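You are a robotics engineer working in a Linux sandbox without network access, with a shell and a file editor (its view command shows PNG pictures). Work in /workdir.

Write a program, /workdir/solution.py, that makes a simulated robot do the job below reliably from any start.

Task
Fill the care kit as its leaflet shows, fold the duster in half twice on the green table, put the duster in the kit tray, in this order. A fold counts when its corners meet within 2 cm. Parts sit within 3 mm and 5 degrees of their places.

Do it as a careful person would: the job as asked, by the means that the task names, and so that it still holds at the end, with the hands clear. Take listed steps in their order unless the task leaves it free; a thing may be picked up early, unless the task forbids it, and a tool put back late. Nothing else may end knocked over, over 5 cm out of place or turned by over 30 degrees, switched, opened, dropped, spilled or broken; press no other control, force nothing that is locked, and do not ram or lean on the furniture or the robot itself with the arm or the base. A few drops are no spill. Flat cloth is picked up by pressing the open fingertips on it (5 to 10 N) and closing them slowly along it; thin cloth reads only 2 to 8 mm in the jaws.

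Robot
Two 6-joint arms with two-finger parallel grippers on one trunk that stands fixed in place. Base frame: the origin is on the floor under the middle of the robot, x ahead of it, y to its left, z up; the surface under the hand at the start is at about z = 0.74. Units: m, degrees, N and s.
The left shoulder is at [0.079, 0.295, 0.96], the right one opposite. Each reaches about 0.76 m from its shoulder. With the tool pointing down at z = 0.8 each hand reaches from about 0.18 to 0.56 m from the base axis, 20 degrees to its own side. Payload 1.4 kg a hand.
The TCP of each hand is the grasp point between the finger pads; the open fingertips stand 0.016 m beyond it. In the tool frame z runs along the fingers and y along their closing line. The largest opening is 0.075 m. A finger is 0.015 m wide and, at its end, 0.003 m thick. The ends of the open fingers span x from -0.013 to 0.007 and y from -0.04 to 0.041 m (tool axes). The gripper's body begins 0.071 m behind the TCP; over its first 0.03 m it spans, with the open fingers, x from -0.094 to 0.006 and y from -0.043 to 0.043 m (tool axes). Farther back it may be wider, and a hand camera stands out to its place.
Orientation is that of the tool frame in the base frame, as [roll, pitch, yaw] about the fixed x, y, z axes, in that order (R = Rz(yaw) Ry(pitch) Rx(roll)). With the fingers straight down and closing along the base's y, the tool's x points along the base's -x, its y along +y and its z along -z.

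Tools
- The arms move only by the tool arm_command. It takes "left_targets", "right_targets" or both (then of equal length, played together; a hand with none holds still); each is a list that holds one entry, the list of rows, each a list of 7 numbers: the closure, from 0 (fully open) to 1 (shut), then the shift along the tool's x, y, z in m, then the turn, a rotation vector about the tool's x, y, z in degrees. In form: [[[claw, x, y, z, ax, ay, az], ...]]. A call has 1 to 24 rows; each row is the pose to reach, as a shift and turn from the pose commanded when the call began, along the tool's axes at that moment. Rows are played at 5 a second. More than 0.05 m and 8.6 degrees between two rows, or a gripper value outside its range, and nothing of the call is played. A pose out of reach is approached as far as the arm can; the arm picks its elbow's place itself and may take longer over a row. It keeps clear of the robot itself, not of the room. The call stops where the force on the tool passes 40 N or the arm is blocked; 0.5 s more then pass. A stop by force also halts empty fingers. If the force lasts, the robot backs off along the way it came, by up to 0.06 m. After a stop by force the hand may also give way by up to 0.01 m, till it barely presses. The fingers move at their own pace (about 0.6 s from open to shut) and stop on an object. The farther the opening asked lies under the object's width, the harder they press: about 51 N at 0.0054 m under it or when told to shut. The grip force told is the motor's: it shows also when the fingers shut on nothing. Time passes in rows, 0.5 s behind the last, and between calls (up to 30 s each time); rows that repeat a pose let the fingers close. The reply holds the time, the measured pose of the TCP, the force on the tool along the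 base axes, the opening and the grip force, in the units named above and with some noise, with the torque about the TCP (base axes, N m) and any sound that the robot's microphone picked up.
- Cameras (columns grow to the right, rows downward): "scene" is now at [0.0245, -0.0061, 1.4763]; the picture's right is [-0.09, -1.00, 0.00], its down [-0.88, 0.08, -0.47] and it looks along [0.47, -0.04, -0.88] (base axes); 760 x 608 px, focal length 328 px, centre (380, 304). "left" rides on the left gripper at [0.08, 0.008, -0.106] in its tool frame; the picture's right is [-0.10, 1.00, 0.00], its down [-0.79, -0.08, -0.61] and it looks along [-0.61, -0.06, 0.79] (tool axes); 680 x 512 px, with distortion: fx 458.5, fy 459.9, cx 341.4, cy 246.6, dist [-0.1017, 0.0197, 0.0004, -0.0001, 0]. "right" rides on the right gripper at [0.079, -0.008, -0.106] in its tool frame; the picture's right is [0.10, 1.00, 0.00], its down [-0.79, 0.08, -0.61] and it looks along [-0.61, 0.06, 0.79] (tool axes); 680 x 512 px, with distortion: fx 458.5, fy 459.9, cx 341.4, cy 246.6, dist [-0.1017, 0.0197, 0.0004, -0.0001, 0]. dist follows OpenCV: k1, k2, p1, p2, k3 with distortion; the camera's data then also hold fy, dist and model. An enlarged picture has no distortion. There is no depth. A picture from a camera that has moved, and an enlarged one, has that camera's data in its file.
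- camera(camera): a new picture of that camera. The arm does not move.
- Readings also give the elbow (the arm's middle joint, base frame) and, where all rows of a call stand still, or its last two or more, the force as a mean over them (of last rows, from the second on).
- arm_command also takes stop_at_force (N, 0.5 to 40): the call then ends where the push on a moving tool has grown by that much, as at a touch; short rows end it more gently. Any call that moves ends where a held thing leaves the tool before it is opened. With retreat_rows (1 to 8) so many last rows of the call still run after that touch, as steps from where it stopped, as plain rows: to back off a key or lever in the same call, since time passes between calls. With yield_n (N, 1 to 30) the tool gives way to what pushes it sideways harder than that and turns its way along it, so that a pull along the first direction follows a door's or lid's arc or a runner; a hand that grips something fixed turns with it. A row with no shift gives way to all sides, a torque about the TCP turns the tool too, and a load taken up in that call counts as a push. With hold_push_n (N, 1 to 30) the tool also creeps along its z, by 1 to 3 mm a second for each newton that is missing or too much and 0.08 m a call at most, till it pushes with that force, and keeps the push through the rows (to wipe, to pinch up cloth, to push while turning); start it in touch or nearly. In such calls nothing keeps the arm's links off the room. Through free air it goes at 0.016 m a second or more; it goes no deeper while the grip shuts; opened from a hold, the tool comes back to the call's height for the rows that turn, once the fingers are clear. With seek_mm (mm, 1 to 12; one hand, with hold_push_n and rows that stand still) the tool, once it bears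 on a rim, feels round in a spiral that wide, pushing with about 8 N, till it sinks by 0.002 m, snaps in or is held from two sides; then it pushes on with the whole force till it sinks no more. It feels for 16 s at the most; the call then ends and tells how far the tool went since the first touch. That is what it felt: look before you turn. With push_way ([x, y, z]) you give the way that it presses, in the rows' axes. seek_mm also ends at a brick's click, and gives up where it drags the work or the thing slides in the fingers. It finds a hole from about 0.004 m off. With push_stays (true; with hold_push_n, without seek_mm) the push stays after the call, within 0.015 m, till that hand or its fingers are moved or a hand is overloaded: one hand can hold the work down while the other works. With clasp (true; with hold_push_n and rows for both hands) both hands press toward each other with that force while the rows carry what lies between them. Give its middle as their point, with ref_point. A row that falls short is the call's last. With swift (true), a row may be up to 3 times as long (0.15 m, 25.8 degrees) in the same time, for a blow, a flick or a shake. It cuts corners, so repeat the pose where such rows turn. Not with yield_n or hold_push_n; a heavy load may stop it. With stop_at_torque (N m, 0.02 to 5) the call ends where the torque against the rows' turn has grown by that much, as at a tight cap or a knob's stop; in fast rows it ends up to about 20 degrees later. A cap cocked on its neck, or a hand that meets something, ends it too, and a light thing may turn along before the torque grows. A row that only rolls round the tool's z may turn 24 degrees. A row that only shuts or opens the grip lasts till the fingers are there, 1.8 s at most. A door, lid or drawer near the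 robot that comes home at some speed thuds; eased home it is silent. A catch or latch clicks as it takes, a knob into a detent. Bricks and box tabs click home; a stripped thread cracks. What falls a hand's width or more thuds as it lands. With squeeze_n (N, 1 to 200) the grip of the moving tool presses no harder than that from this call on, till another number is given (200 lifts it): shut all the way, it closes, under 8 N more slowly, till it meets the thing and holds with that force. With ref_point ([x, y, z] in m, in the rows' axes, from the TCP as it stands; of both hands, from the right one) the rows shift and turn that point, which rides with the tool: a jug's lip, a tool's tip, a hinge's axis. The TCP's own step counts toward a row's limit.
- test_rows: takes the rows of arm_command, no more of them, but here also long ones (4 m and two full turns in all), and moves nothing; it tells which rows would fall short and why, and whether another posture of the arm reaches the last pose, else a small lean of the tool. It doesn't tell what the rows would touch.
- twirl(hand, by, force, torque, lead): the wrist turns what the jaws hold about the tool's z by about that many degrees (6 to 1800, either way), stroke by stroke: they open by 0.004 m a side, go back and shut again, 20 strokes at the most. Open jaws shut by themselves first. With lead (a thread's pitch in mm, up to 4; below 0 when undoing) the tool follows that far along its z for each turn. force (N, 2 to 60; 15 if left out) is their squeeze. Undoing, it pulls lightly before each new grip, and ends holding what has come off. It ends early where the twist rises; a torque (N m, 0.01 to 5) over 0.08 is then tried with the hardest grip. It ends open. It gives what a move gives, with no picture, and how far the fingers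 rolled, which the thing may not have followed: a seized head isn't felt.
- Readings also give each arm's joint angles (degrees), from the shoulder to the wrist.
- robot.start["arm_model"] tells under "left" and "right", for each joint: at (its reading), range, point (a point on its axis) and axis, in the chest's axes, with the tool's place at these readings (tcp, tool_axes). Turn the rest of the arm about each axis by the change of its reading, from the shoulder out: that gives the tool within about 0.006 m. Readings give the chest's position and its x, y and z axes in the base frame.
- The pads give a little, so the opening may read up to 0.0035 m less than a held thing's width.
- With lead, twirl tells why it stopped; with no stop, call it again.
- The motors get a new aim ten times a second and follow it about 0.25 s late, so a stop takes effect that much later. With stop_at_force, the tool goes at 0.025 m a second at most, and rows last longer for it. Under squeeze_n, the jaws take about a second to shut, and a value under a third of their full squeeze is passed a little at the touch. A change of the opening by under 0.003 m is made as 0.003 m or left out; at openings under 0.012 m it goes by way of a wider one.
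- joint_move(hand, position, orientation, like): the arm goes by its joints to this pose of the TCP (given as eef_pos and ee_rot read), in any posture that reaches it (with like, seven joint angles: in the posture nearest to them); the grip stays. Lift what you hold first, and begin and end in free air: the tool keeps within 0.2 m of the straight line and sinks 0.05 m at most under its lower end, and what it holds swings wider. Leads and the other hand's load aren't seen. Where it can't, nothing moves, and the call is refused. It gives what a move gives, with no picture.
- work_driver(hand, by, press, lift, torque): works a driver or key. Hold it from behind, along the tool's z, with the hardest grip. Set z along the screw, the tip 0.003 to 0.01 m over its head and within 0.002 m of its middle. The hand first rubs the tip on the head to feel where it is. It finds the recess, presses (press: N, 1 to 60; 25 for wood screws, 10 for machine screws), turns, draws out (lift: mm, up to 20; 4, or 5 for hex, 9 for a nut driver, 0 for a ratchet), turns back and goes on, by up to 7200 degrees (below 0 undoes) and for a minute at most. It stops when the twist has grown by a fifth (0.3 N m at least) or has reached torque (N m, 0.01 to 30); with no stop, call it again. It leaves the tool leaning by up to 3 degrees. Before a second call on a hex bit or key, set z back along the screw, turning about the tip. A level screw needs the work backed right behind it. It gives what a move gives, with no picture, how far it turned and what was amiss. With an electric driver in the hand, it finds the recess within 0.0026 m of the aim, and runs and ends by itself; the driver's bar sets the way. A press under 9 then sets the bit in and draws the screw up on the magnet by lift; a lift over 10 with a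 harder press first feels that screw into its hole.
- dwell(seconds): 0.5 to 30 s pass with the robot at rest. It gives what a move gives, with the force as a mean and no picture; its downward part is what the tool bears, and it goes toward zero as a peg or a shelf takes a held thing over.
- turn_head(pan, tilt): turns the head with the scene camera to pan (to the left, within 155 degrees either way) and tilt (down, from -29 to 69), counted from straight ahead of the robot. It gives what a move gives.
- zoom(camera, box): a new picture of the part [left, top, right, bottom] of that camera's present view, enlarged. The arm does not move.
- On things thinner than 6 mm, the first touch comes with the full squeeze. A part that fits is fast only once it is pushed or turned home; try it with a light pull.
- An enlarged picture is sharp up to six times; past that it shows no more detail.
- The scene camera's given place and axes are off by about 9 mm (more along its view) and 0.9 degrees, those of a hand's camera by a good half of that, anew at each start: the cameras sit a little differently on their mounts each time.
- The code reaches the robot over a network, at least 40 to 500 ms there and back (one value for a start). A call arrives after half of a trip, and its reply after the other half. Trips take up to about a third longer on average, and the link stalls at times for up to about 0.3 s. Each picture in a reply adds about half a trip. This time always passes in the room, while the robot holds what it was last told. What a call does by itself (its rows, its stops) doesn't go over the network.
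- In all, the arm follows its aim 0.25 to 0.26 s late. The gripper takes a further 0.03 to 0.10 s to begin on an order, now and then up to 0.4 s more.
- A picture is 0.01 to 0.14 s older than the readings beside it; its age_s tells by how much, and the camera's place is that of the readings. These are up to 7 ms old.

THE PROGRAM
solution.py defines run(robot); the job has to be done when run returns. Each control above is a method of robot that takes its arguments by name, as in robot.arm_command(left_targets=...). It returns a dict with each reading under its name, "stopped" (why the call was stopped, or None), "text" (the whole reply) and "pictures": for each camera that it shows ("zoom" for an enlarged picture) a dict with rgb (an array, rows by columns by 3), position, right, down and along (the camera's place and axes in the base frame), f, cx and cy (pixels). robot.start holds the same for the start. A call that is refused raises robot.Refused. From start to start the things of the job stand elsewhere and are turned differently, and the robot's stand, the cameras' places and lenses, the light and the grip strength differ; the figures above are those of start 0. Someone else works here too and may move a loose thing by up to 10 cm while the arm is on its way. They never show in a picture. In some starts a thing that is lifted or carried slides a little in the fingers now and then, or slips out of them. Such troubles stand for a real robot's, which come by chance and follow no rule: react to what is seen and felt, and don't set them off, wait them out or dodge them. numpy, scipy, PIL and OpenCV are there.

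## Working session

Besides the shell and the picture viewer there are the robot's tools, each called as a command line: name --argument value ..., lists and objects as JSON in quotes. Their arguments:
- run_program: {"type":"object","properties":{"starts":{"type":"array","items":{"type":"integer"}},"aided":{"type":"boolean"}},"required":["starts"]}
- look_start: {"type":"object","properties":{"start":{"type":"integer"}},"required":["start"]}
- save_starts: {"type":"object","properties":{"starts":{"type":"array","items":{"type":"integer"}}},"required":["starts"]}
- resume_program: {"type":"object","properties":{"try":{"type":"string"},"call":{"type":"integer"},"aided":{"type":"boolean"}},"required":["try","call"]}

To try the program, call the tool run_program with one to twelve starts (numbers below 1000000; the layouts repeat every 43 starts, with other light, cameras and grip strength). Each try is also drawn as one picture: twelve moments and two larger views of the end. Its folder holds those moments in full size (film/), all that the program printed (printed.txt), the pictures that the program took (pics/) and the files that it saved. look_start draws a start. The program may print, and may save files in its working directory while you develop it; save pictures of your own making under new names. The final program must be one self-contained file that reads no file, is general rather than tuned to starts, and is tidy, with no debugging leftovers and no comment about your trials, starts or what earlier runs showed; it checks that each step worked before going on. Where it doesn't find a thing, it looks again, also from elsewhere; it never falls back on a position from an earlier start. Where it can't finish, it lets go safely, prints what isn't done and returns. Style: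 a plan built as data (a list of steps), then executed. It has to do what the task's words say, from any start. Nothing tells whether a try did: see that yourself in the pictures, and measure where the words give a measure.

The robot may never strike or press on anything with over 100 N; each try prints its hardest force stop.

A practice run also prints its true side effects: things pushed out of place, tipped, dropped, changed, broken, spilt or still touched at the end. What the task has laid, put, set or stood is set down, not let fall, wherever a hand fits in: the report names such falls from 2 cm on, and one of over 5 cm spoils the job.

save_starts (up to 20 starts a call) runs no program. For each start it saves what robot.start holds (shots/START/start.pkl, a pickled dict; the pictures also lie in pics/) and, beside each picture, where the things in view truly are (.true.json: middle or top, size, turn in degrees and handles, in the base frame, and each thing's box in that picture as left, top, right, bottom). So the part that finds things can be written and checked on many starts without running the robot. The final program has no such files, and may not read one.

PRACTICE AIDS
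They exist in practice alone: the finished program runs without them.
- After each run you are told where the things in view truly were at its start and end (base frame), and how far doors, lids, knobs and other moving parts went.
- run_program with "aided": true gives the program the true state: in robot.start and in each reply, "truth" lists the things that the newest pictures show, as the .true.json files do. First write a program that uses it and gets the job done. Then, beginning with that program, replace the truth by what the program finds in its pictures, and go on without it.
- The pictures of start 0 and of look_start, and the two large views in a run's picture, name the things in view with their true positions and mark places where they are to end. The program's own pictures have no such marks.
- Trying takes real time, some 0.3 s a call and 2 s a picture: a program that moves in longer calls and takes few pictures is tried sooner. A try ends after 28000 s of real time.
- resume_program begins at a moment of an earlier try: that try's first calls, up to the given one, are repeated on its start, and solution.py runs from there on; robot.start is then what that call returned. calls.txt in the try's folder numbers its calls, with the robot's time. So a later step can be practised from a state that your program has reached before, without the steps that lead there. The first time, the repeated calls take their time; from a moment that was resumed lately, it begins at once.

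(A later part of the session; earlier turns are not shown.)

View /workdir/pics/m.png

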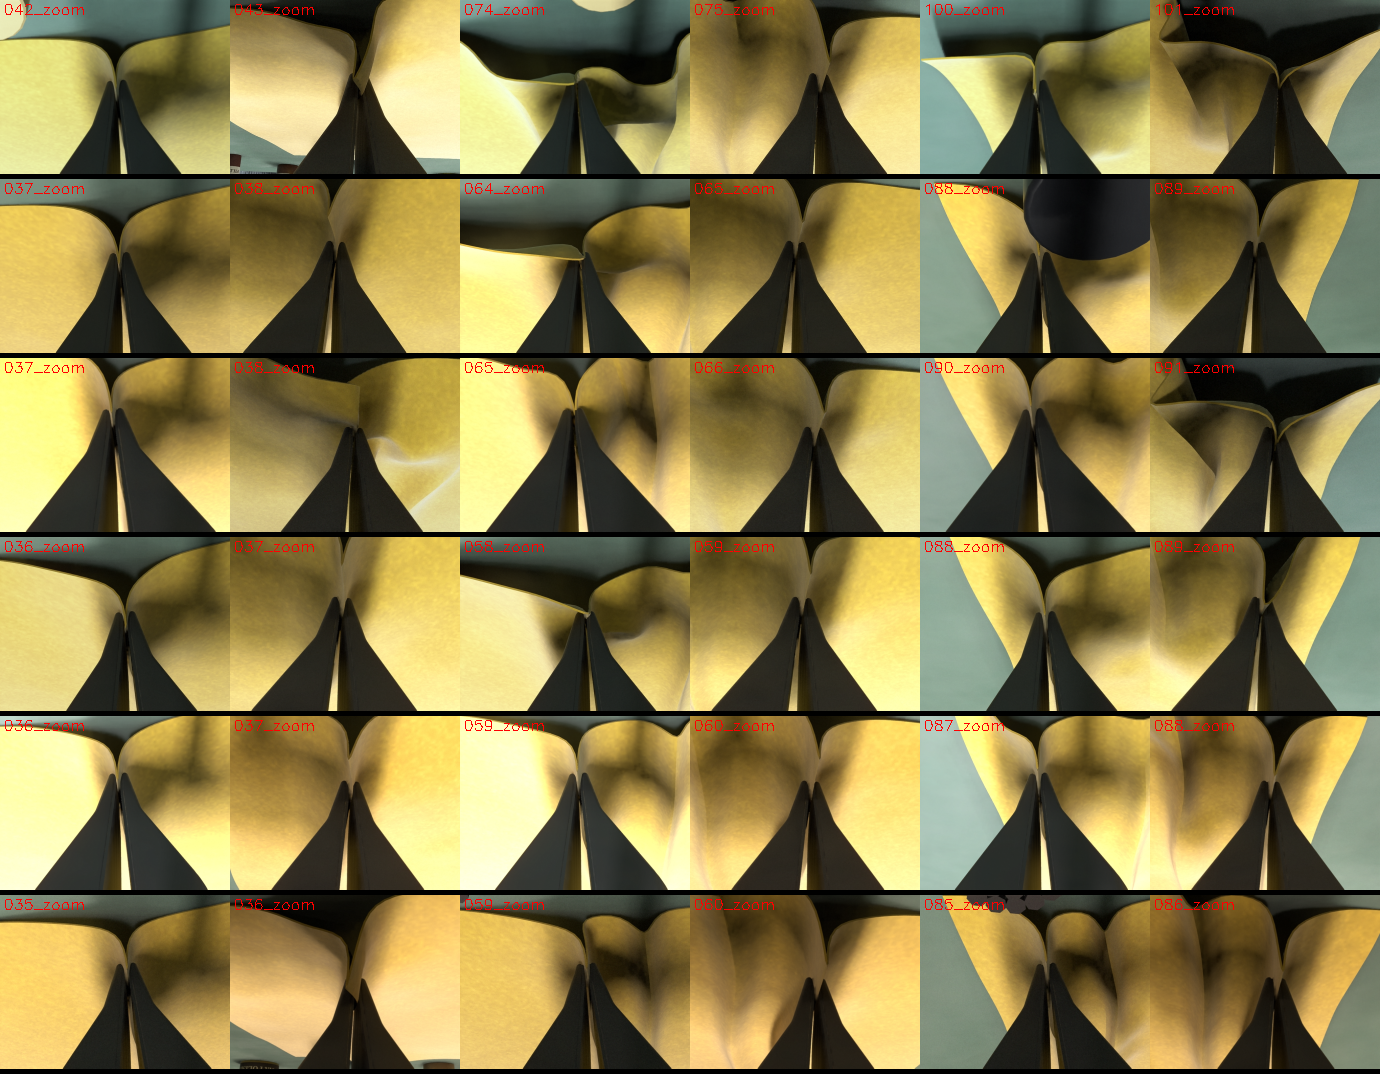

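```bash
cd /workdir; cat src/g_cell.py src/h_kit.py
```

```text
# ---------------------------------------------------------------- the workplace

HEAD_TILT = 54
# Where each hand looks at the duster from: ahead and outward of its middle, height, turn and lean.
SIGHTS = ((-0.10, 0.04, 0.97, 0, 0), (-0.03, 0.0, 0.93, 35, 10), (-0.14, 0.10, 0.89, 0, 28), (0.03, 0.10, 0.90, -30, 20),
          (0.08, 0.03, 0.88, 0, 30), (-0.06, -0.10, 0.88, 0, 14), (-0.10, 0.02, 0.88, -35, 4))


class Cell(Body):
    """The robot with what it knows of its table."""

    def __init__(self, robot):
        super().__init__(robot)
        self.head = self.table = self.rim = self.tray = self.leaflet = None
        self.parts, self.seated, self.loads = {}, set(), {}
        self.mount, self.casts = np.zeros(6), {}

    def from_head(self, at=None, half_width=0.28):
        """A picture from the head, whole or enlarged about a point."""
        box = None
        if at is not None:
            half = np.array([1.0, 0.8]) * half_width * 1000 * self.head.pixels_per_mm(at)
            middle = np.clip(self.head.project(at), half, self.head.size - half)
            box = np.r_[middle - half, middle + half]
        return View(self.picture("scene", box), self.casts["scene"]).nudged(self.mount)

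    def from_hand(self, arm, box=None):
        """A picture from a hand at rest, in the place that its readings give."""
        self.call("dwell", seconds=0.5)
        picture = self.picture(arm.name, box)
        if self.casts.get(arm.name) is None and box is None:
            self.casts[arm.name] = colour_cast(View(picture))
        return View(picture, self.casts.get(arm.name))

    def survey_table(self):
        for arm in self.arms:
            self.park(arm)
        for pan, tilt in ((0, HEAD_TILT), (0, HEAD_TILT + 8), (10, HEAD_TILT), (-10, HEAD_TILT)):
            self.call("turn_head", pan=pan, tilt=tilt)
            picture = self.picture("scene")
            self.casts["scene"] = colour_cast(View(picture))
            self.head, self.mount = View(picture, self.casts["scene"]), np.zeros(6)
            place = find_rectangle(self.head, greenness(self.head), TABLE_SIZE, TABLE_Z, 20)
            if place is None:
                continue
            close = [self.from_head(at_height(place, TABLE_Z) + (x, y, 0)) for x in (-0.16, 0.16) for y in (0.25, -0.25)]
            self.table, self.mount, matching = fit_table(self.head, close, place)
            if matching > 120:
                self.head = self.head.nudged(self.mount)
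                return
        raise Trouble("the green table was not found")

    def survey_duster(self):
        rim = duster_rim(self.from_head())
        if rim is None:
            raise Trouble("the duster was not found")
        self.rim = duster_rim(self.from_head(rim[0].mean(0), 0.27))

    def unhidden(self, view, free=None, but=None):
        """The mask without the pixels that known parts cover."""
        free = np.ones(view.size[::-1], np.float32) if free is None else free
        for part, pose in self.parts.items():
            if part is not but and (pose.at - view.eye) @ view.axes[:, 2] > 0.05:
                free = masked(view, free, part_points(part, pose), 2)
        return free

    def survey_tray(self):
        """Finds the tray, and with it the parts that sit in it. Returns a close picture of it."""
        for middle in (at_height(self.table, TABLE_Z), None):
            wide = self.from_head(middle, 0.55)
            rough = find_rectangle(wide, (1 - greenness(wide)) * (1 - yellowness(wide)), TRAY_SIZE, BLOCK_TOP, 44)
            if rough is None:
                continue
            view = self.from_head(at_height(rough, BLOCK_TOP) + (0.02, 0, 0), 0.2)
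            self.parts = {part: standing(hole_floor(rough, part)) for part in self.seated}
            tray = fit_tray(view, rough, self.unhidden(view))
            if tray is not None:
                self.tray, self.leaflet = tray, leaflet_end(wide, self.table)
                self.parts = {part: standing(hole_floor(tray, part)) for part in self.seated}
                return view
        raise Trouble("the kit tray was not found")

    def sits_in_hole(self, view, part):
        hole = hole_floor(self.tray, part)
        pose = find_part(view, sunk(part), spots_round(hole, 0.014, 0.014, 0.001), self.unhidden(view, but=part))
        print('   sits', part.name, pose is not None and mm(pose.at - hole)) #D
        return pose is not None and norm(pose.at - hole) < 0.0045

    def search(self, view, part, free=None, fallen=False):
        """Looks for a part in a picture, on the table and in the tray."""
        spots = spots_round(at_height(self.table, TABLE_Z), *TABLE_SIZE / 2, 0.003 if fallen else 0.002)
        in_tray = level_pose(self.tray).inward(spots)
        on_tray = (np.abs(in_tray[:, :2]) < TRAY_SIZE / 2).all(1)
        spots[on_tray, 2] = np.where(in_tray[on_tray, 0] > BLOCK_FRONT, BLOCK_TOP, TRAY_FLOOR)
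        room = (spots[:, 1] > self.leaflet) | (spots[:, 0] < self.table[0] + 0.09)
        for other, pose in self.parts.items():
            room &= norm((spots - pose.at)[:, :2]) > other.drums[0][0] + part.drums[0][0] - 0.004
        attitudes = [about_z(turn) @ ON_ITS_SIDE for turn in range(0, 360, 12)] if fallen else [UPRIGHT]
        pose = find_part(view, part, spots[room] + UP * part.drums[0][0] * fallen, self.unhidden(view, free), attitudes)
        if pose is not None:
            self.parts[part] = pose

    def views_of_table(self):
        """Ever closer pictures of the table, from the head and then from the hands, each with its mask."""
        middle = at_height(self.table, TABLE_Z)
        for x, y, half_width in ((-0.05, 0.22, 0.37), (-0.12, -0.2, 0.28), (-0.14, 0.2, 0.3), (0.1, 0.28, 0.26)):
            yield self.from_head(middle + (x, y, 0), half_width), None
        for arm, x, y in ((self.left, -0.2, 0.3), (self.left, 0.0, 0.3), (self.left, -0.2, 0.05), (self.right, -0.2, -0.2)):
            self.travel(arm, arm.drawn_in(Pose(middle + (x - 0.08, y, 0.23), attitude(0, 0))))
            view = self.sight(arm)[0]
            free = arm.free_of_hand(view)
            self.park(arm)
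            yield view, free

    def survey_kit(self, wanted):
        """Finds tray, duster and parts anew; for a wanted part that doesn't show, looks again from elsewhere."""
        for arm in self.arms:
            self.park(arm)
        if self.sits_in_hole(self.survey_tray(), wanted):
            self.seated.add(wanted)
            self.parts[wanted] = standing(hole_floor(self.tray, wanted))
            return
        self.survey_duster()
        for count, (view, free) in enumerate(self.views_of_table()):
            for part in PARTS:
                if part not in self.parts:
                    self.search(view, part, free)
            if wanted not in self.parts and count:
                self.search(view, wanted, free, fallen=True)
            if wanted in self.parts:
                return
        raise Trouble(f"the {wanted.name} was not found on the table")

    def landmarks(self, eye):
        points, tangents = table_edges(self.table)
        open_side = (points[:, 0] < self.table[0]) | (points[:, 1] > self.table[1] + 0.2)
        edges = [self.rim, (points[open_side], tangents[open_side])]
        return joined(edges if self.tray is None else edges + [tray_edges(self.tray)])

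    def sight(self, arm, edges=None, carried=None):
        """A picture from a hand in its true place, and the tool's pose by the known edges in it, or None."""
        def fit(view, prior):
            free = self.unhidden(view, arm.free_of_hand(view))
            if carried is not None:
                free = masked(view, free, carried, 6)
            return fit_edges(view, prior, edges or self.landmarks(view.eye), free)

        seen = arm.learn(self.from_hand(arm), fit)
        keep(self, arm, *seen) #D
        return seen

    def find_fingertips(self, arm):
        middle = self.rim[0].mean(0)
        for height, back in ((0.88, 0.08), (0.91, 0.1), (0.86, 0.04)):
            self.travel(arm, leaning(arm, np.zeros(3), at_height(middle - back * unit(flat(middle - arm.base)), height)))
            view = self.from_hand(arm, (150, 66, 530, 352))
            pixels = fingertip_pixels(view, view.project(arm.reading.outward(TIP_CORNERS)))
            if pixels is not None:
                return arm.learn_tips(view, pixels)
        raise Trouble(f"the {arm.name} fingertips could not be made out")

    def calibrate(self, arm):
        self.grip([arm], WIDEST)
        self.find_fingertips(arm)
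        middle, seen = flat(self.rim[0].mean(0)), 0
        for ahead, outward, height, turn, lean in SIGHTS:
            pose = leaning(arm, np.zeros(3), middle + (ahead, outward * arm.side, height), turn * arm.side, lean)
            if pose is not None:
                self.travel(arm, pose)
                seen += self.sight(arm)[1] is not None
        self.park(arm)
        if seen < 4:
            raise Trouble(f"the {arm.name} hand's camera did not recognise the table")

# ---------------------------------------------------------------- filling the kit

STAND_FRONT, STAND_TOP = 0.165, 0.84
PAD = np.array([-0.004, 0.0, 0.002])
SQUEEZE, PLAY_AT_PART = 40, 0.007

Grasp = namedtuple("Grasp", "turn lean tips")


def fingers(opening):
    return np.vstack([finger_points(opening, side) for side in (-1, 1)])


def clearance(cell, points, but=None):
    """How far points keep from the robot's stand, the leaflet, the tray's walls and the parts."""
    x, y, z = points.T
    gaps = [np.maximum(x - STAND_FRONT, z - STAND_TOP),
            np.maximum(cell.table[0] + 0.08 + (z - TABLE_Z) / 4 - x, y - cell.leaflet - 0.005),
            gap_to_box(level_pose(cell.tray).inward(points), (*-TRAY_SIZE / 2, 0.0), (BLOCK_FRONT + WALL, TRAY_SIZE[1] / 2, WALL_TOP))]
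    for part, pose in cell.parts.items():
        if part is not but:
            tops = [low for _, low, _ in part.drums[1:]] + [part.drums[-1][2]]
            gaps += [gap_to_drum(pose.inward(points), radius, top) for (radius, _, _), top in zip(part.drums, tops)]
    return min(gap.min() for gap in gaps)


def grasp_pose(arm, where, part, grasp):
    """The tool's pose for a part. One that lies on its side is taken near its top."""
    spot = where.at if stands(where) else where.outward([part.drums[0][0], 0.0, min(0.038, part.drums[0][2] - 0.005)])
    pose = placing(PAD, spot, attitude(arm.heading_to(spot) + grasp.turn, grasp.lean))
    return pose.shifted(UP * (spot[2] + grasp.tips - pose.outward(fingers(0.0))[:, 2].min()))


def room_for(arm, pose):
    """What a pose leaves of the arm's reach and of the hand's height over the table."""
    return min(arm.leeway(pose) - 0.006, pose.outward(HAND)[:, 2].min() - TABLE_Z)


def best_grasp(cell, arm, where, part, opening, grasps):
    """The grasp that leaves the most room for the hand and its arm, and of equal ones the plainest, or None."""
    def worth(grasp):
        pose = grasp_pose(arm, where, part, grasp)
        room = min(room_for(arm, pose), 0.012)
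        if room > 0:
            room = min(room, clearance(cell, pose.outward(shape), part))
        return room - 0.00002 * (abs(grasp.lean - 10) + abs(grasp.turn)) - 0.0003 * (grasp.tips != part.tips[0])

    shape = np.vstack([HAND, fingers(opening)])
    grasp = max(grasps, key=worth)
    print('  grasp', arm.name, part.name, grasp, mm(worth(grasp))) #D
    return grasp if worth(grasp) > -0.003 else None


def upright_grasps(part, least_lean=0):
    return [Grasp(turn, lean, tips) for turn in range(-70, 71, 10) for lean in range(least_lean, 60, 3) for tips in part.tips]


def fallen_grasps(arm, where, part, leans, ends):
    along = bearing(where.axes[:, 2]) - arm.heading_to(where.at)
    return [Grasp((along + end + 180) % 360 - 180, lean, max(0.002, part.drums[0][0] - 0.009)) for lean in leans for end in ends]


def opening_for(part, play):
    return min(WIDEST, 2 * (part.drums[0][0] + play))


def clear_rise(cell, start, end, shape, least=0.015, margin=0.01):
    """By how much a straight way has to be raised for a shape that rides with the tool to pass everything."""
    shares = np.linspace(0, 1, 2 + int(norm(end.at - start.at) / 0.015))
    points = np.vstack([start.toward(end, share).outward(shape) for share in shares])
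    return next((rise for rise in np.arange(least, 0.14, 0.005) if clearance(cell, points + UP * rise) > margin), 0.14)


def go(cell, arm, poses, step=0.03, **options):
    if not cell.move({arm: poses}, step, **options):
        raise Trouble(f"the {arm.name} hand was stopped: {cell.stopped}")


def confirm_part(cell, arm, part):
    """Measures with a hand's camera where a part is. Returns whether it was seen."""
    view, known = cell.sight(arm)[0], cell.parts[part]
    free = cell.unhidden(view, arm.free_of_hand(view), part)
    pose = find_part(view, part, spots_round(known.at, 0.012, 0.012, 0.001), free, [known.axes])
    cell.parts[part] = pose or known
    print('  confirm', pose and (mm(pose.at - known.at), truth_of(cell, part, pose.at))) #D
    return pose is not None


def holds(arm, part):
    return -0.006 < arm.width - 2 * part.drums[0][0] < 0.003


def pick_up(cell, arm, part, grasp):
    """Takes a part from where it is. Returns the load: the part and its pose in the tool frame."""
    if grasp is None:
        raise Trouble(f"the {arm.name} hand has no room at the {part.name}")
    pose = grasp_pose(arm, cell.parts[part], part, grasp)
    cell.grip([arm], WIDEST)
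    cell.travel(arm, pose.shifted(-pose.axes[:, 2] * 0.12).raised_to(TRAVEL_Z))
    confirm_part(cell, arm, part)
    pose = grasp_pose(arm, cell.parts[part], part, grasp)
    back = pose.shifted(flat(-pose.axes[:, 2]) * 0.035)
    rise = UP * clear_rise(cell, back, pose, np.vstack([HAND, fingers(WIDEST)]), 0.03)
    go(cell, arm, [back.raised_to(arm.pose.at[2]), back.shifted(rise)])
    if not confirm_part(cell, arm, part):
        raise Trouble(f"the {part.name} is no longer where it was")
    pose, arm.opening = grasp_pose(arm, cell.parts[part], part, grasp), opening_for(part, PLAY_AT_PART)
    go(cell, arm, [arm.drawn_in(pose.shifted(rise))] * 2, 0.02)
    go(cell, arm, [pose.shifted(UP * 0.008)], 0.012)
    cell.settle({arm: pose}, 0.0015, 2)
    cell.grip([arm], 0.0, squeeze_n=SQUEEZE)
    print('  gripped', mm(arm.pose.at - pose.at), mm(arm.width), arm.squeeze, cell.stopped) #D
    if not holds(arm, part):
        raise Trouble(f"the {part.name} is not in the {arm.name} hand")
    at, axes = cell.parts.pop(part)
    held = arm.pose.own(Pose(at, about_z(bearing(np.cross(pose.axes[:, 1], UP))) if axes[2, 2] > 0.7 else axes))
    cell.loads[arm] = SimpleNamespace(part=part, held=held._replace(at=held.at * (1, 0, 1)))
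    return cell.loads[arm]


def holding(arm, load, foot, turn=0, rest=UPRIGHT):
    """The tool's pose that has a held part at rest with its foot at a place."""
    return placing(load.held.at, foot, about_z(arm.heading_to(foot) + turn) @ rest @ load.held.axes.T)


def carry(cell, arm, load, end, margin=0.01):
    """Brings a held part over a pose, low, and round other things rather than over them."""
    def rise_by(via):
        return max(clear_rise(cell, a, b, shape, margin=margin) for a, b in ((start, via), (via, end)))

    shape = np.vstack([HAND, fingers(arm.width), part_points(load.part, load.held)])
    start = arm.pose.shifted(UP * min(0.0, BLOCK_TOP - arm.pose.outward(load.held.at)[2]))
    via, across = start.toward(end, 0.5), unit(np.cross(UP, end.at - start.at))
    if rise_by(via) > 0.032:
        via = min((arm.drawn_in(start.toward(end, share).shifted(across * aside))
                   for aside in (0.0, 0.05, -0.05, 0.1, -0.1) for share in (0.5, 0.2, 0.0)), key=rise_by)
    rise = UP * rise_by(via)
    go(cell, arm, [start.shifted(UP * 0.015).raised_to(arm.pose.at[2]), arm.drawn_in(start.shifted(rise))], 0.012)
    go(cell, arm, [arm.drawn_in(pose.shifted(rise)) for pose in (start.toward(via, 0.5), via, via.toward(end, 0.5), end)], 0.025)
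    print('  carried', mm(rise[2]), mm(arm.width)) #D


def measure_hold(cell, arm, load, edges=None, shown=None):
    """Looks how a part lies in the hand. Returns how far its foot is from where the readings put it, or None."""
    def moved(x):
        return load.held.shifted(load.held.axes @ x[:3]).turned_about(PAD, turned(load.held.axes @ np.r_[x[3:], 0.0]))

    def model(x):
        return outline(shown or load.part, (seen or arm.pose).carrying(moved(x)), view.eye)

    def worth(x):
        pixels, normals = view.normals(*model(x))
        return edge_worth(view, view.smooth, pixels[None], normals, 3.0, free).mean() - 4 * abs(x[2]) - abs(x[4]) / 4

    view, seen = cell.sight(arm, edges, part_points(load.part, arm.pose.carrying(load.held)))
    if not holds(arm, load.part):
        raise Trouble(f"the {load.part.name} has slipped out of the {arm.name} hand")
    free = arm.free_of_hand(view)
    x = max((np.array([0.0, aside, slid, 0.0, swung]) for aside in (-0.001, 0.0, 0.001)
             for slid in np.arange(-0.016, 0.0061, 0.001) for swung in np.arange(-6, 7) * 0.07), key=worth)
    print('  rough', mm(x[:3]), np.degrees(x[4]).round(), round(worth(x), 2)) #D
    x, share = fit_model(view, model, x * (1, 0, 1, 1, 1), [0.0015, 0.001, 0.002, 0.006, 0.02], (7, 5, 3), free)
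    print('  hold', mm(x[:3]), np.degrees(x[3:]).round(1), round(share, 2)) #D
    if share > 0.55:
        load.held = moved(x)
    print('  foot', truth_of(cell, load.part, (seen or arm.pose).outward(load.held.at))) #D
    return seen and seen.outward(load.held.at) - arm.pose.outward(load.held.at)


def bring_foot(cell, arm, load, foot, step=0.01, **options):
    """Brings a held part's foot to a place, and rights the part if it leans."""
    pose = arm.pose
    lean = np.cross(pose.axes @ load.held.axes[:, 2], UP)
    axes = turned(lean) @ pose.axes if 0.07 < norm(lean) < 0.6 else pose.axes
    if not cell.move({arm: [placing(load.held.at, foot, axes)]}, step, **options) and not holds(arm, load.part):
        raise Trouble(f"the {load.part.name} has slipped out of the {arm.name} hand")


def let_go_of(cell, arm, load, play):
    cell.parts[load.part] = arm.pose.carrying(load.held)
    cell.loads.pop(arm)
    cell.grip([arm], opening_for(load.part, play), squeeze_n=200)
    start = arm.pose
    rise = UP * clear_rise(cell, start, start, np.vstack([HAND, fingers(WIDEST)]), 0.04)
    go(cell, arm, [start.shifted(UP * 0.025), arm.drawn_in(start.shifted(rise))], 0.012)


def set_on_duster(cell, arm, load):
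    """Stands a held part on the duster, where both hands reach it. If the hold forbids that, lays it so that it can be raised."""
    rim = cell.rim[0]
    spots = sorted(spots_round(at_height(rim.mean(0), DUSTER_Z), 0.13, 0.13, 0.01), key=lambda at: norm(at[:2] - (0.38, 0.0)))
    spots = [at for at in spots if cv2.pointPolygonTest(rim[:, :2].astype(np.float32), tuple(at[:2]), True) > 0.05
             and clearance(cell, at[None]) > 0.07]
    rests = [(0, UPRIGHT, 0.0)] + [(turn, ON_ITS_SIDE, load.part.drums[0][0]) for turn in (90, -90)]
    choices = ((at + UP * height, turn, rest) for turn, rest, height in rests for at in spots)
    choice = next((choice for choice in choices if room_for(arm, holding(arm, load, *choice)) > 0.008), None)
    if choice is None:
        raise Trouble(f"there is no free spot on the duster for the {load.part.name}")
    end = holding(arm, load, *choice)
    if not stands(arm.pose.carrying(load.held)):
        halfway = Pose(arm.pose.at + UP * 0.025, attitude(bearing(np.cross(arm.pose.axes[:, 1], UP)), 5))
        go(cell, arm, [arm.pose.shifted(UP * 0.025), arm.drawn_in(halfway)], 0.012)
    carry(cell, arm, load, end)
    measure_hold(cell, arm, load)
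    bring_foot(cell, arm, load, choice[0] + UP * 0.007)
    bring_foot(cell, arm, load, choice[0] - UP * 0.002, 0.003, stop_at_force=6)
    print('  stood', mm(arm.pose.outward(load.held.at) - choice[0]), cell.stopped) #D
    let_go_of(cell, arm, load, 0.008)
    cell.parts[load.part] = Pose(at_height(cell.parts[load.part].at, choice[0][2]), choice[2])


def raise_fallen(cell, part):
    """Takes a part that lies on its side, if possible with the hand leaning so far back that it can stand it up."""
    where = cell.parts[part]
    for leans, ends in (([-40], [0]), (range(0, 46, 5), [0, 180])):
        for arm in cell.arms:
            grasp = best_grasp(cell, arm, where, part, opening_for(part, PLAY_AT_PART), fallen_grasps(arm, where, part, leans, ends))
            if grasp is not None:
                return set_on_duster(cell, arm, pick_up(cell, arm, part, grasp))
    raise Trouble(f"no hand has room at the fallen {part.name}")


def hand_over(cell, part):
    """The left hand brings a part to where the right one reaches it."""
    arm = cell.left
    grasp = best_grasp(cell, arm, cell.parts[part], part, opening_for(part, PLAY_AT_PART), upright_grasps(part))
    set_on_duster(cell, arm, pick_up(cell, arm, part, grasp))
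    cell.park(arm)


def sink(cell, arm, load, rim):
    """Lowers a held part into the hole with this rim. Returns whether it went in."""
    def depth():
        return (rim - slack - arm.pose.outward(load.held.at))[2]

    def look(shown=None):
        found = measure_hold(cell, arm, load, tray_edges(cell.tray), shown)
        if found is None and slack is None:
            raise Trouble("the kit tray is no longer where it was")
        return slack if found is None else found

    slack = None
    slack = look()
    carry(cell, arm, load, placing(load.held.at, rim - slack, arm.pose.axes), 0.006)
    bring_foot(cell, arm, load, rim - slack + UP * 0.009, stop_at_force=15)
    for feel in (False, False, True, True):
        for above in (0.004, 0.003):
            slack = look()
            bring_foot(cell, arm, load, rim - slack + UP * above)
        rim = rim + WRONG #D
        for above in (0.0025, 0.002, 0.0015):
            print('  over', mm(arm.pose.outward(load.held.at) + slack - rim)) #D
            if norm(flat(arm.pose.outward(load.held.at) + slack - rim)) > 0.0007:
                bring_foot(cell, arm, load, rim - slack + UP * above)
        bring_foot(cell, arm, load, rim - slack - UP * HOLE_DEPTH, 0.003, stop_at_force=7)
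        print('  down', mm(arm.pose.outward(load.held.at) + slack - rim), arm.force, cell.stopped) #D
        if feel and depth() < HOLE_DEPTH / 2:
            cell.grip([arm], 0.0, 3, hold_push_n=4, seek_mm=6, push_way=(arm.reading.axes.T @ -UP).tolist())
            print('  seek', mm(arm.pose.outward(load.held.at) + slack - rim), arm.force, cell.stopped) #D
            slack = look(sunk(load.part))
            if depth() > HOLE_DEPTH / 3:
                bring_foot(cell, arm, load, rim - slack - UP * (HOLE_DEPTH - 0.001), 0.003, stop_at_force=10)
        rim = rim - WRONG #D
        if depth() > HOLE_DEPTH / 2:
            return True
        bring_foot(cell, arm, load, rim - slack + UP * 0.007)
    return False


def insert(cell, part):
    """The right hand takes a part and sets it into its hole."""
    arm, where, hole = cell.right, cell.parts[part], standing(hole_floor(cell.tray, part))
    least = next((lean for lean in range(0, 45, 3)
                  if arm.reaches(grasp_pose(arm, where, part, Grasp(0, lean, part.tips[0])), 0.015)), 45)
    at_hole = best_grasp(cell, arm, hole, part, opening_for(part, 0.003), upright_grasps(part, least))
    if at_hole is None:
        raise Trouble(f"the right hand has no room at the hole for the {part.name}")
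    alike = [at_hole._replace(turn=turn) for turn in range(-70, 71, 10)]
    load = pick_up(cell, arm, part, best_grasp(cell, arm, where, part, opening_for(part, PLAY_AT_PART), alike))
    rim = hole.at + UP * HOLE_DEPTH
    carry(cell, arm, load, holding(arm, load, rim, at_hole.turn).shifted(level_pose(cell.tray).axes[:, 0] * -0.06))
    if not sink(cell, arm, load, rim):
        raise Trouble(f"the {part.name} did not go into its hole")
    let_go_of(cell, arm, load, 0.003)


def seat_part(cell, part):
    """Looks where a part is and moves it on, until it is seen in its hole."""
    for _ in range(7):
        try:
            empty_hands(cell)
            cell.survey_kit(part)
            if part in cell.seated:
                return
            if not stands(cell.parts[part]):
                raise_fallen(cell, part)
                continue
            if not cell.right.reaches(grasp_pose(cell.right, cell.parts[part], part, Grasp(0, 20, part.tips[0])), 0.015):
                hand_over(cell, part)
            insert(cell, part)
        except Trouble as trouble:
            print(f"Trying again: {trouble}.")
    raise Trouble(f"the {part.name} is not in its hole")


def empty_hands(cell):
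    """Sets what a hand still holds on the duster, and raises both hands."""
    for arm in cell.arms:
        load = cell.loads.get(arm)
        if load and holds(arm, load.part):
            set_on_duster(cell, arm, load)
        cell.loads.pop(arm, None)
        if arm.pose.at[2] < TRAVEL_Z - 0.01:
            cell.grip([arm], min(WIDEST, arm.width + 0.008), squeeze_n=200, limp=True)
            cell.move({arm: [arm.pose.shifted(UP * 0.025), arm.drawn_in(arm.pose.raised_to(TRAVEL_Z))]}, 0.015, limp=True)
```

```bash
cd /workdir && cat src/d_things.py src/d_tray.py
```

```text
# ---------------------------------------------------------------- table and duster

TABLE_SIZE = np.array([0.616, 0.897])
TABLE_TONE = np.array([-0.12, -0.12])
DUSTER_SIDE = 0.323
DUSTER_Z = TABLE_Z + 0.001


def colour_cast(view):
    """The camera's colour cast, judged by the green table top, or None if too little of that shows."""
    pixels = np.stack(np.meshgrid(*(np.arange(0, n, 4) for n in view.size)), -1)
    level, red, blue = view.tones[::4, ::4].transpose(2, 0, 1)
    spot = view.on_plane(pixels, TABLE_Z)
    table = ((np.abs(spot[..., 0] - 0.53) < 0.3) & (np.abs(spot[..., 1]) < 0.55) & (level > 4.2)
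             & (np.abs(red + blue + 0.26) < 0.09) & (np.abs(red - blue - 0.03) < 0.25))
    if table.sum() < 300:
        return None
    return np.array([np.median(red[table]), np.median(blue[table])]) - TABLE_TONE


def greenness(view):
    """About 1 on the green table, lit or in shadow, and 0 on everything else."""
    red, blue = view.tones[..., 1], view.tones[..., 2]
    return np.clip((-red - blue - 0.09) / 0.1, 0, 1) * np.clip((0.22 - red + blue) / 0.1, 0, 1)


def yellowness(view):
    """About 1 on the yellow duster and 0 on the table, the tray and the robot."""
    red, blue = view.tones[..., 1], view.tones[..., 2]
    return np.clip((-blue - 0.27) / 0.14, 0, 1) * np.clip((-red - blue - 0.27) / 0.1, 0, 1)


def table_corners(place):
    signs = np.array([[-1, 1], [-1, -1], [1, -1], [1, 1]])
    corners = np.c_[signs * TABLE_SIZE / 2, np.zeros(4)] @ about_z(np.degrees(place[2])).T
    return corners + (place[0], place[1], TABLE_Z)


def table_edges(place, near_side=True):
    c = table_corners(place)
    return joined([segment(c[i], c[(i + 1) % 4], 80) for i in range(0 if near_side else 1, 4)])


def find_rectangle(view, mask, size, z, turns):
    """Middle and turn of the level rectangle that a mask of the picture fills best, roughly, or None."""
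    cell, best = 0.005, (0.25, None)
    inner, outer = (np.round((size + grown) / cell / 2).astype(int) * 2 for grown in (0.0, 0.06))
    band = np.pad(np.pad(np.zeros(inner - 12), 6, constant_values=1), 6, constant_values=-1).astype(np.float32)
    grid = np.stack(np.meshgrid(np.arange(-0.1, 1.3, cell), np.arange(-0.9, 0.9, cell), [z], indexing="ij"), -1)[:, :, 0]
    for turn in range(-turns, turns + 1, 2):
        spots = grid @ about_z(turn).T
        score = cv2.matchTemplate(sample(mask, view.project(spots))[..., 0], band, cv2.TM_CCORR) / (band > 0).sum()
        if score.max() > best[0]:
            row, column = np.array(np.unravel_index(score.argmax(), score.shape)) + outer // 2
            best = score.max(), np.r_[spots[row, column, :2], np.radians(turn)]
    return best[1]


def fit_table(wide, close, place):
    """Lays the table's rim on its pictures. Returns the table's place and the scene camera's mounting error.

    The robot's stand may hide the near side, so that side counts only at the end, and only where it agrees.
    """
    mean = np.r_[np.zeros(6), place]
    sigma = np.r_[0.005, 0.005, 0.009, [0.009] * 3, 0.1, 0.1, 0.1]
    x, green = mean, {id(view): greenness(view) for view in [wide] + close}
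    for views, reach, near_side in (([wide], 9, False), ([wide], 4, False), (close, 6, False), (close, 3, False),
                                    (close, 5, True), (close, 3, True)):
        points, tangents = table_edges(x[6:], near_side)
        seen = []
        for view in views:
            edges = find_edges(view.nudged(x), points, tangents, reach, green[id(view)] * 100)
            sides = edges.pixels[:, None] + edges.normals[:, None] * np.array([-7, -4, 4, 7])[:, None]
            across = sample(green[id(view)], sides)[..., 0] if len(sides) else np.zeros((0, 4))
            clean = (across[:, :2].min(1) > 0.7) & (across[:, 2:].max(1) < 0.4)
            seen.append((view, Edges(*(part[clean] for part in edges))))

        def residuals(x):
            points = table_edges(x[6:], near_side)[0]
            return np.concatenate([misfit(view.nudged(x), points, edges) for view, edges in seen])

        x = solve(residuals, x, mean, sigma, reach / 3)[0]
    return x[6:], x[:6], int((np.abs(residuals(x)) < 1).sum())


def duster_rim(view, z=DUSTER_Z):
    """The duster's outline on the table, anticlockwise with a point every 4 mm, or None."""
    mask = cv2.morphologyEx((yellowness(view) > 0.5).astype(np.uint8), cv2.MORPH_OPEN, np.ones((3, 3)))
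    pixels = border(mask)
    if len(pixels) < 100:
        return None
    points = ndimage.gaussian_filter1d(view.on_plane(pixels, z), 2, axis=0, mode="wrap")
    way = np.r_[0, np.cumsum(norm(np.diff(points, axis=0)))]
    points = np.stack([np.interp(np.arange(0, way[-1], 0.004), way, c) for c in points.T], 1)
    tangents = unit(np.roll(points, -1, 0) - np.roll(points, 1, 0))
    edges = find_edges(view, points, tangents, 3)
    points[edges.index] = view.on_plane(edges.pixels, z)
    return points, tangents


def duster_corners(rim):
    """The four corners on an outline: near left, near right, far right, far left."""
    points = rim[0]
    turn = (cv2.minAreaRect((points[:, :2] * 1000).astype(np.float32))[2] + 45) % 90 - 45
    corners = []
    for way in (135, 225, 315, 45):
        tip = (points @ about_z(turn + way)[:, 0]).argmax()
        sides = [points[(tip + sign * np.arange(2, 7)) % len(points), :2] for sign in (-1, 1)]
        normals = np.array([np.linalg.svd(side - side.mean(0))[2][1] for side in sides])
        offsets = [normal @ (side.mean(0) - points[tip, :2]) for normal, side in zip(normals, sides)]
        step = np.linalg.lstsq(normals, offsets, rcond=0.3)[0]
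        corners.append(points[tip] + np.r_[step, 0.0] * (norm(step) < 0.006))
    return np.array(corners)


def fingertip_pixels(view, expected):
    """Where the two dark fingertips end in a picture that has the duster behind them, or None."""
    level, tips = view.smooth.max(2), []
    for column, row in expected.astype(int):
        left, top = max(column - 110, 0), max(row - 110, 0)
        window = level[top:row + 130, left:column + 110]
        dark, light = np.percentile(window, 3), np.median(window[:40])
        rows, columns = np.nonzero(largest_patch(window < (2 * dark + light) / 3))
        if light < 1.7 * dark or len(rows) < 500 or rows.min() < 5:
            return None
        tips.append([left + columns[rows <= rows.min() + 4].mean(), top + rows.min() - 1.0])
    return np.array(tips)


def contrast(view):
    """The picture as colour more than brightness, so that shadows count for little."""
    return view.tones * np.float32([25, 150, 150])


def fit_edges(view, prior, edges, free):
    """The nudge that lays known edges on a picture and its covariance, or None if too few of them match."""
    colours, x = contrast(view), np.zeros(6)
    wander = view.focal[0] * np.sqrt(np.trace(prior[3:, 3:]) + np.trace(prior[:3, :3]) / 0.3 ** 2)
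    x[3:5] = best_shift(view, *edges, np.clip(3 * wander, 30, 90), colours, free)[::-1] * (1, -1) / view.focal
    for reach in [r for r in (20, 13) if r < 2 * wander] + [9, 6, 4, 3]:
        found = find_edges(view.nudged(x), *edges, reach, colours if reach > 4 else None, free)
        x, spread = solve(lambda x: misfit(view.nudged(x), edges[0], found), x, np.zeros(6), prior, reach / 3)
    matching = (np.abs(misfit(view.nudged(x), edges[0], found)) < 1.4).sum()
    print('   match', matching, len(found.index)) #D
    if matching < max(18, (0.6 if matching > 40 else 0.75) * len(found.index)):
        return None
    return x, np.linalg.inv((np.linalg.inv(spread) + 7 * np.linalg.inv(prior)) / 8)

# ---------------------------------------------------------------- the tray and the parts

TRAY_SIZE = np.array([0.316, 0.236])
TRAY_FLOOR, BLOCK_TOP, WALL_TOP = 0.745, 0.757, 0.766
BLOCK_FRONT, HOLES_X, WALL, HOLE_DEPTH = 0.07, 0.114, 0.006, BLOCK_TOP - TRAY_FLOOR

# drums: radius, bottom and top of the cylinders that make a part; rings: radius and height of the lines round it;
# hole: its y in the tray and its radius; tips: heights for the fingertips; redness: log red to green of its top.
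Part = namedtuple("Part", "name drums rings hole tips redness")
TIN = Part("polish tin", ((0.0276, 0.0, 0.0205), (0.028, 0.0205, 0.0282)), ((0.0276, 0.002), (0.028, 0.0205)),
           (0.0812, 0.0292), (0.014,), (-9, 9))
BOTTLE = Part("oil bottle", ((0.017, 0.0, 0.05), (0.011, 0.0636, 0.078)), ((0.017, 0.0), (0.017, 0.0125), (0.017, 0.0425)),
              (0.0217, 0.0188), (0.032, 0.024), (-9, 0.25))
BRUSH = Part("buffing brush", ((0.02, 0.0, 0.02), (0.0185, 0.0216, 0.038)), ((0.02, 0.0), (0.0177, 0.0216)),
             (-0.0299, 0.0217), (0.012,), (-9, 0.3))
DARK_STICK = Part("dark filler stick", ((0.0095, 0.0, 0.05),), ((0.0095, 0.0), (0.0095, 0.0145), (0.0095, 0.0285)),
                  (-0.0696, 0.0112), (0.028, 0.037), (0.28, 9))
LIGHT_STICK = DARK_STICK._replace(name="light filler stick", hole=(-0.0994, 0.0112), redness=(-0.15, 0.28))
PARTS = TIN, BOTTLE, BRUSH, DARK_STICK, LIGHT_STICK
UPRIGHT, ON_ITS_SIDE = np.eye(3), turned([0.0, np.pi / 2, 0.0])


def standing(at):
    return Pose(np.asarray(at, float), UPRIGHT)


def stands(pose):
    return pose.axes[2, 2] > 0.7


def level_pose(place):
    return Pose(at_height(place, 0.0), about_z(np.degrees(place[2])))


def hole_floor(tray, part):
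    return level_pose(tray).outward([HOLES_X, part.hole[0], TRAY_FLOOR])


def tray_edges(tray):
    """The edges of the tray that show from above: the block's top with its holes, and the walls' tops."""
    x, y = TRAY_SIZE / 2
    edges = [arc(np.array([HOLES_X, part.hole[0], BLOCK_TOP]), part.hole[1], 14 + int(part.hole[1] * 1000)) for part in PARTS]
    edges += [segment((front, -y + WALL, BLOCK_TOP), (front, y - WALL, BLOCK_TOP), 30) for front in (x, BLOCK_FRONT)]
    edges += [segment((-x + WALL, -y + WALL, WALL_TOP), (-x + WALL, y - WALL, WALL_TOP), 20)]
    for side in (-1, 1):
        edges += [segment((BLOCK_FRONT + 0.01, side * y, BLOCK_TOP), (x, side * y, BLOCK_TOP), 12),
                  segment((-x + WALL, side * (y - WALL), WALL_TOP), (BLOCK_FRONT, side * (y - WALL), WALL_TOP), 20)]
    points, tangents = joined(edges)
    return level_pose(tray).outward(points), tangents @ level_pose(tray).axes.T


def fit_tray(view, tray, free):
    """The tray's place, fitted from a rough one, or None if it is not there."""
    points, tangents = tray_edges(tray)
    middle = points.mean(0)
    shift = best_shift(view, points, tangents, 25 * view.pixels_per_mm(middle), view.smooth, free)
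    tray = tray + flat(view.on_plane(view.project(middle) + shift, middle[2]) - middle)
    tray, share = fit_model(view, tray_edges, tray, [0.02, 0.02, 0.1], (9, 6, 4, 3, 2), free)
    return tray if share > 0.6 else None


def part_points(part, pose):
    return pose.outward(np.vstack([arc(UP * z, radius, 16)[0] for radius, low, high in part.drums
                                   for z in np.linspace(low, high, 4)]))


def sunk(part):
    """What shows of a part that sits in its hole."""
    return part._replace(drums=tuple((radius, max(low, HOLE_DEPTH), high) for radius, low, high in part.drums),
                         rings=tuple(ring for ring in part.rings if ring[1] > HOLE_DEPTH))


def outline(part, pose, eye):
    """The edges of a part as an eye sees them: its sides, the near half of its rings, and its top."""
    local = pose.inward(eye)
    toward = np.arctan2(local[1], local[0])
    half = np.arccos(min(part.drums[0][0] / max(norm(local[:2]), 1e-6), 0.9))
    edges = [arc(UP * z, radius, 7 + int(radius * 500), toward - 0.85 * half, toward + 0.85 * half) for radius, z in part.rings]
    for radius, low, high in part.drums:
        for angle in (toward - half, toward + half):
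            side = radius * np.array([np.cos(angle), np.sin(angle), 0.0])
            edges.append(segment(side + UP * low, side + UP * high, 2 + int((high - low) * 300)))
    span = np.pi if local[2] > high else half
    points, tangents = joined(edges + [arc(UP * high, radius, 12 + int(radius * 800), toward - span, toward + span)])
    return pose.outward(points), tangents @ pose.axes.T


def find_part(view, part, spots, free, attitudes=(UPRIGHT,)):
    """The pose of a part that has one of the attitudes and its foot on or near one of the spots, or None."""
    green, best = greenness(view), (0.3, None)
    for axes in attitudes:
        tops = view.project(spots + axes[:, 2] * (part.drums[-1][2] - 0.003))[:, None]
        redness = sample(view.tones, tops)[:, 0, 1]
        likely = spots[view.shows(tops[:, 0], -15) & (sample(green, tops)[:, 0, 0] < 0.8)
                       & (redness > part.redness[0]) & (redness < part.redness[1])]
        tiles = np.unique(likely // (0.05, 0.05, 0.003), axis=0, return_inverse=True)[1].ravel()
        for tile in set(tiles):
            group = likely[tiles == tile]
            middle = group.mean(0)
            points, tangents = outline(part, Pose(middle, axes), view.eye)
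            step = max(1.5, 1.3 * view.pixels_per_mm(middle))
            pixels, normals = view.project(points + (group - middle)[:, None]), view.normals(points, tangents)[1]
            worth = edge_worth(view, view.smooth, pixels, normals, step, free).mean(1)
            if worth.max() > best[0]:
                best = worth.max(), Pose(group[worth.argmax()], axes)
    if best[1] is None:
        return None

    def moved(x):
        return best[1].turned_about(best[1].outward(UP * 0.025), turned(UP * x[2])).shifted(flat(x))

    x, share = fit_model(view, lambda x: outline(part, moved(x), view.eye), np.zeros(3), [0.01, 0.01, 0.1],
                         (2 + 2 * view.pixels_per_mm(best[1].at), 3, 2), free)
    print('   find', part.name, mm(moved(x).at), round(share, 2), round(best[0], 2)) #D
    return moved(x) if share > (0.5 if len(attitudes) == 1 else 0.57) else None


def spots_round(middle, half_x, half_y, pitch=0.002):
    return middle + np.stack(np.meshgrid(np.arange(-half_x, half_x, pitch), np.arange(-half_y, half_y, pitch), [0.0]), -1).reshape(-1, 3)


def leaflet_end(view, table):
    """How far to the left the leaflet stands."""
    spots = at_height(table, TABLE_Z) + np.c_[np.full(150, 0.14), np.linspace(-0.15, 0.3, 150), np.zeros(150)]
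    green = sample(greenness(view), view.project(spots)[:, None])[:, 0, 0] > 0.5
    return spots[(ndimage.minimum_filter1d(green, 3)).argmax() if green.any() else -1, 1]


def gap_to_drum(points, radius, top):
    aside, above = norm(points[:, :2]) - radius, points[:, 2] - top
    return np.where((aside > 0) & (above > 0), np.hypot(aside, above), np.maximum(aside, above))


def gap_to_box(points, low, high):
    outside = np.maximum(np.asarray(low) - points, points - high)
    return norm(np.maximum(outside, 0)) + np.minimum(outside.max(1), 0)
```

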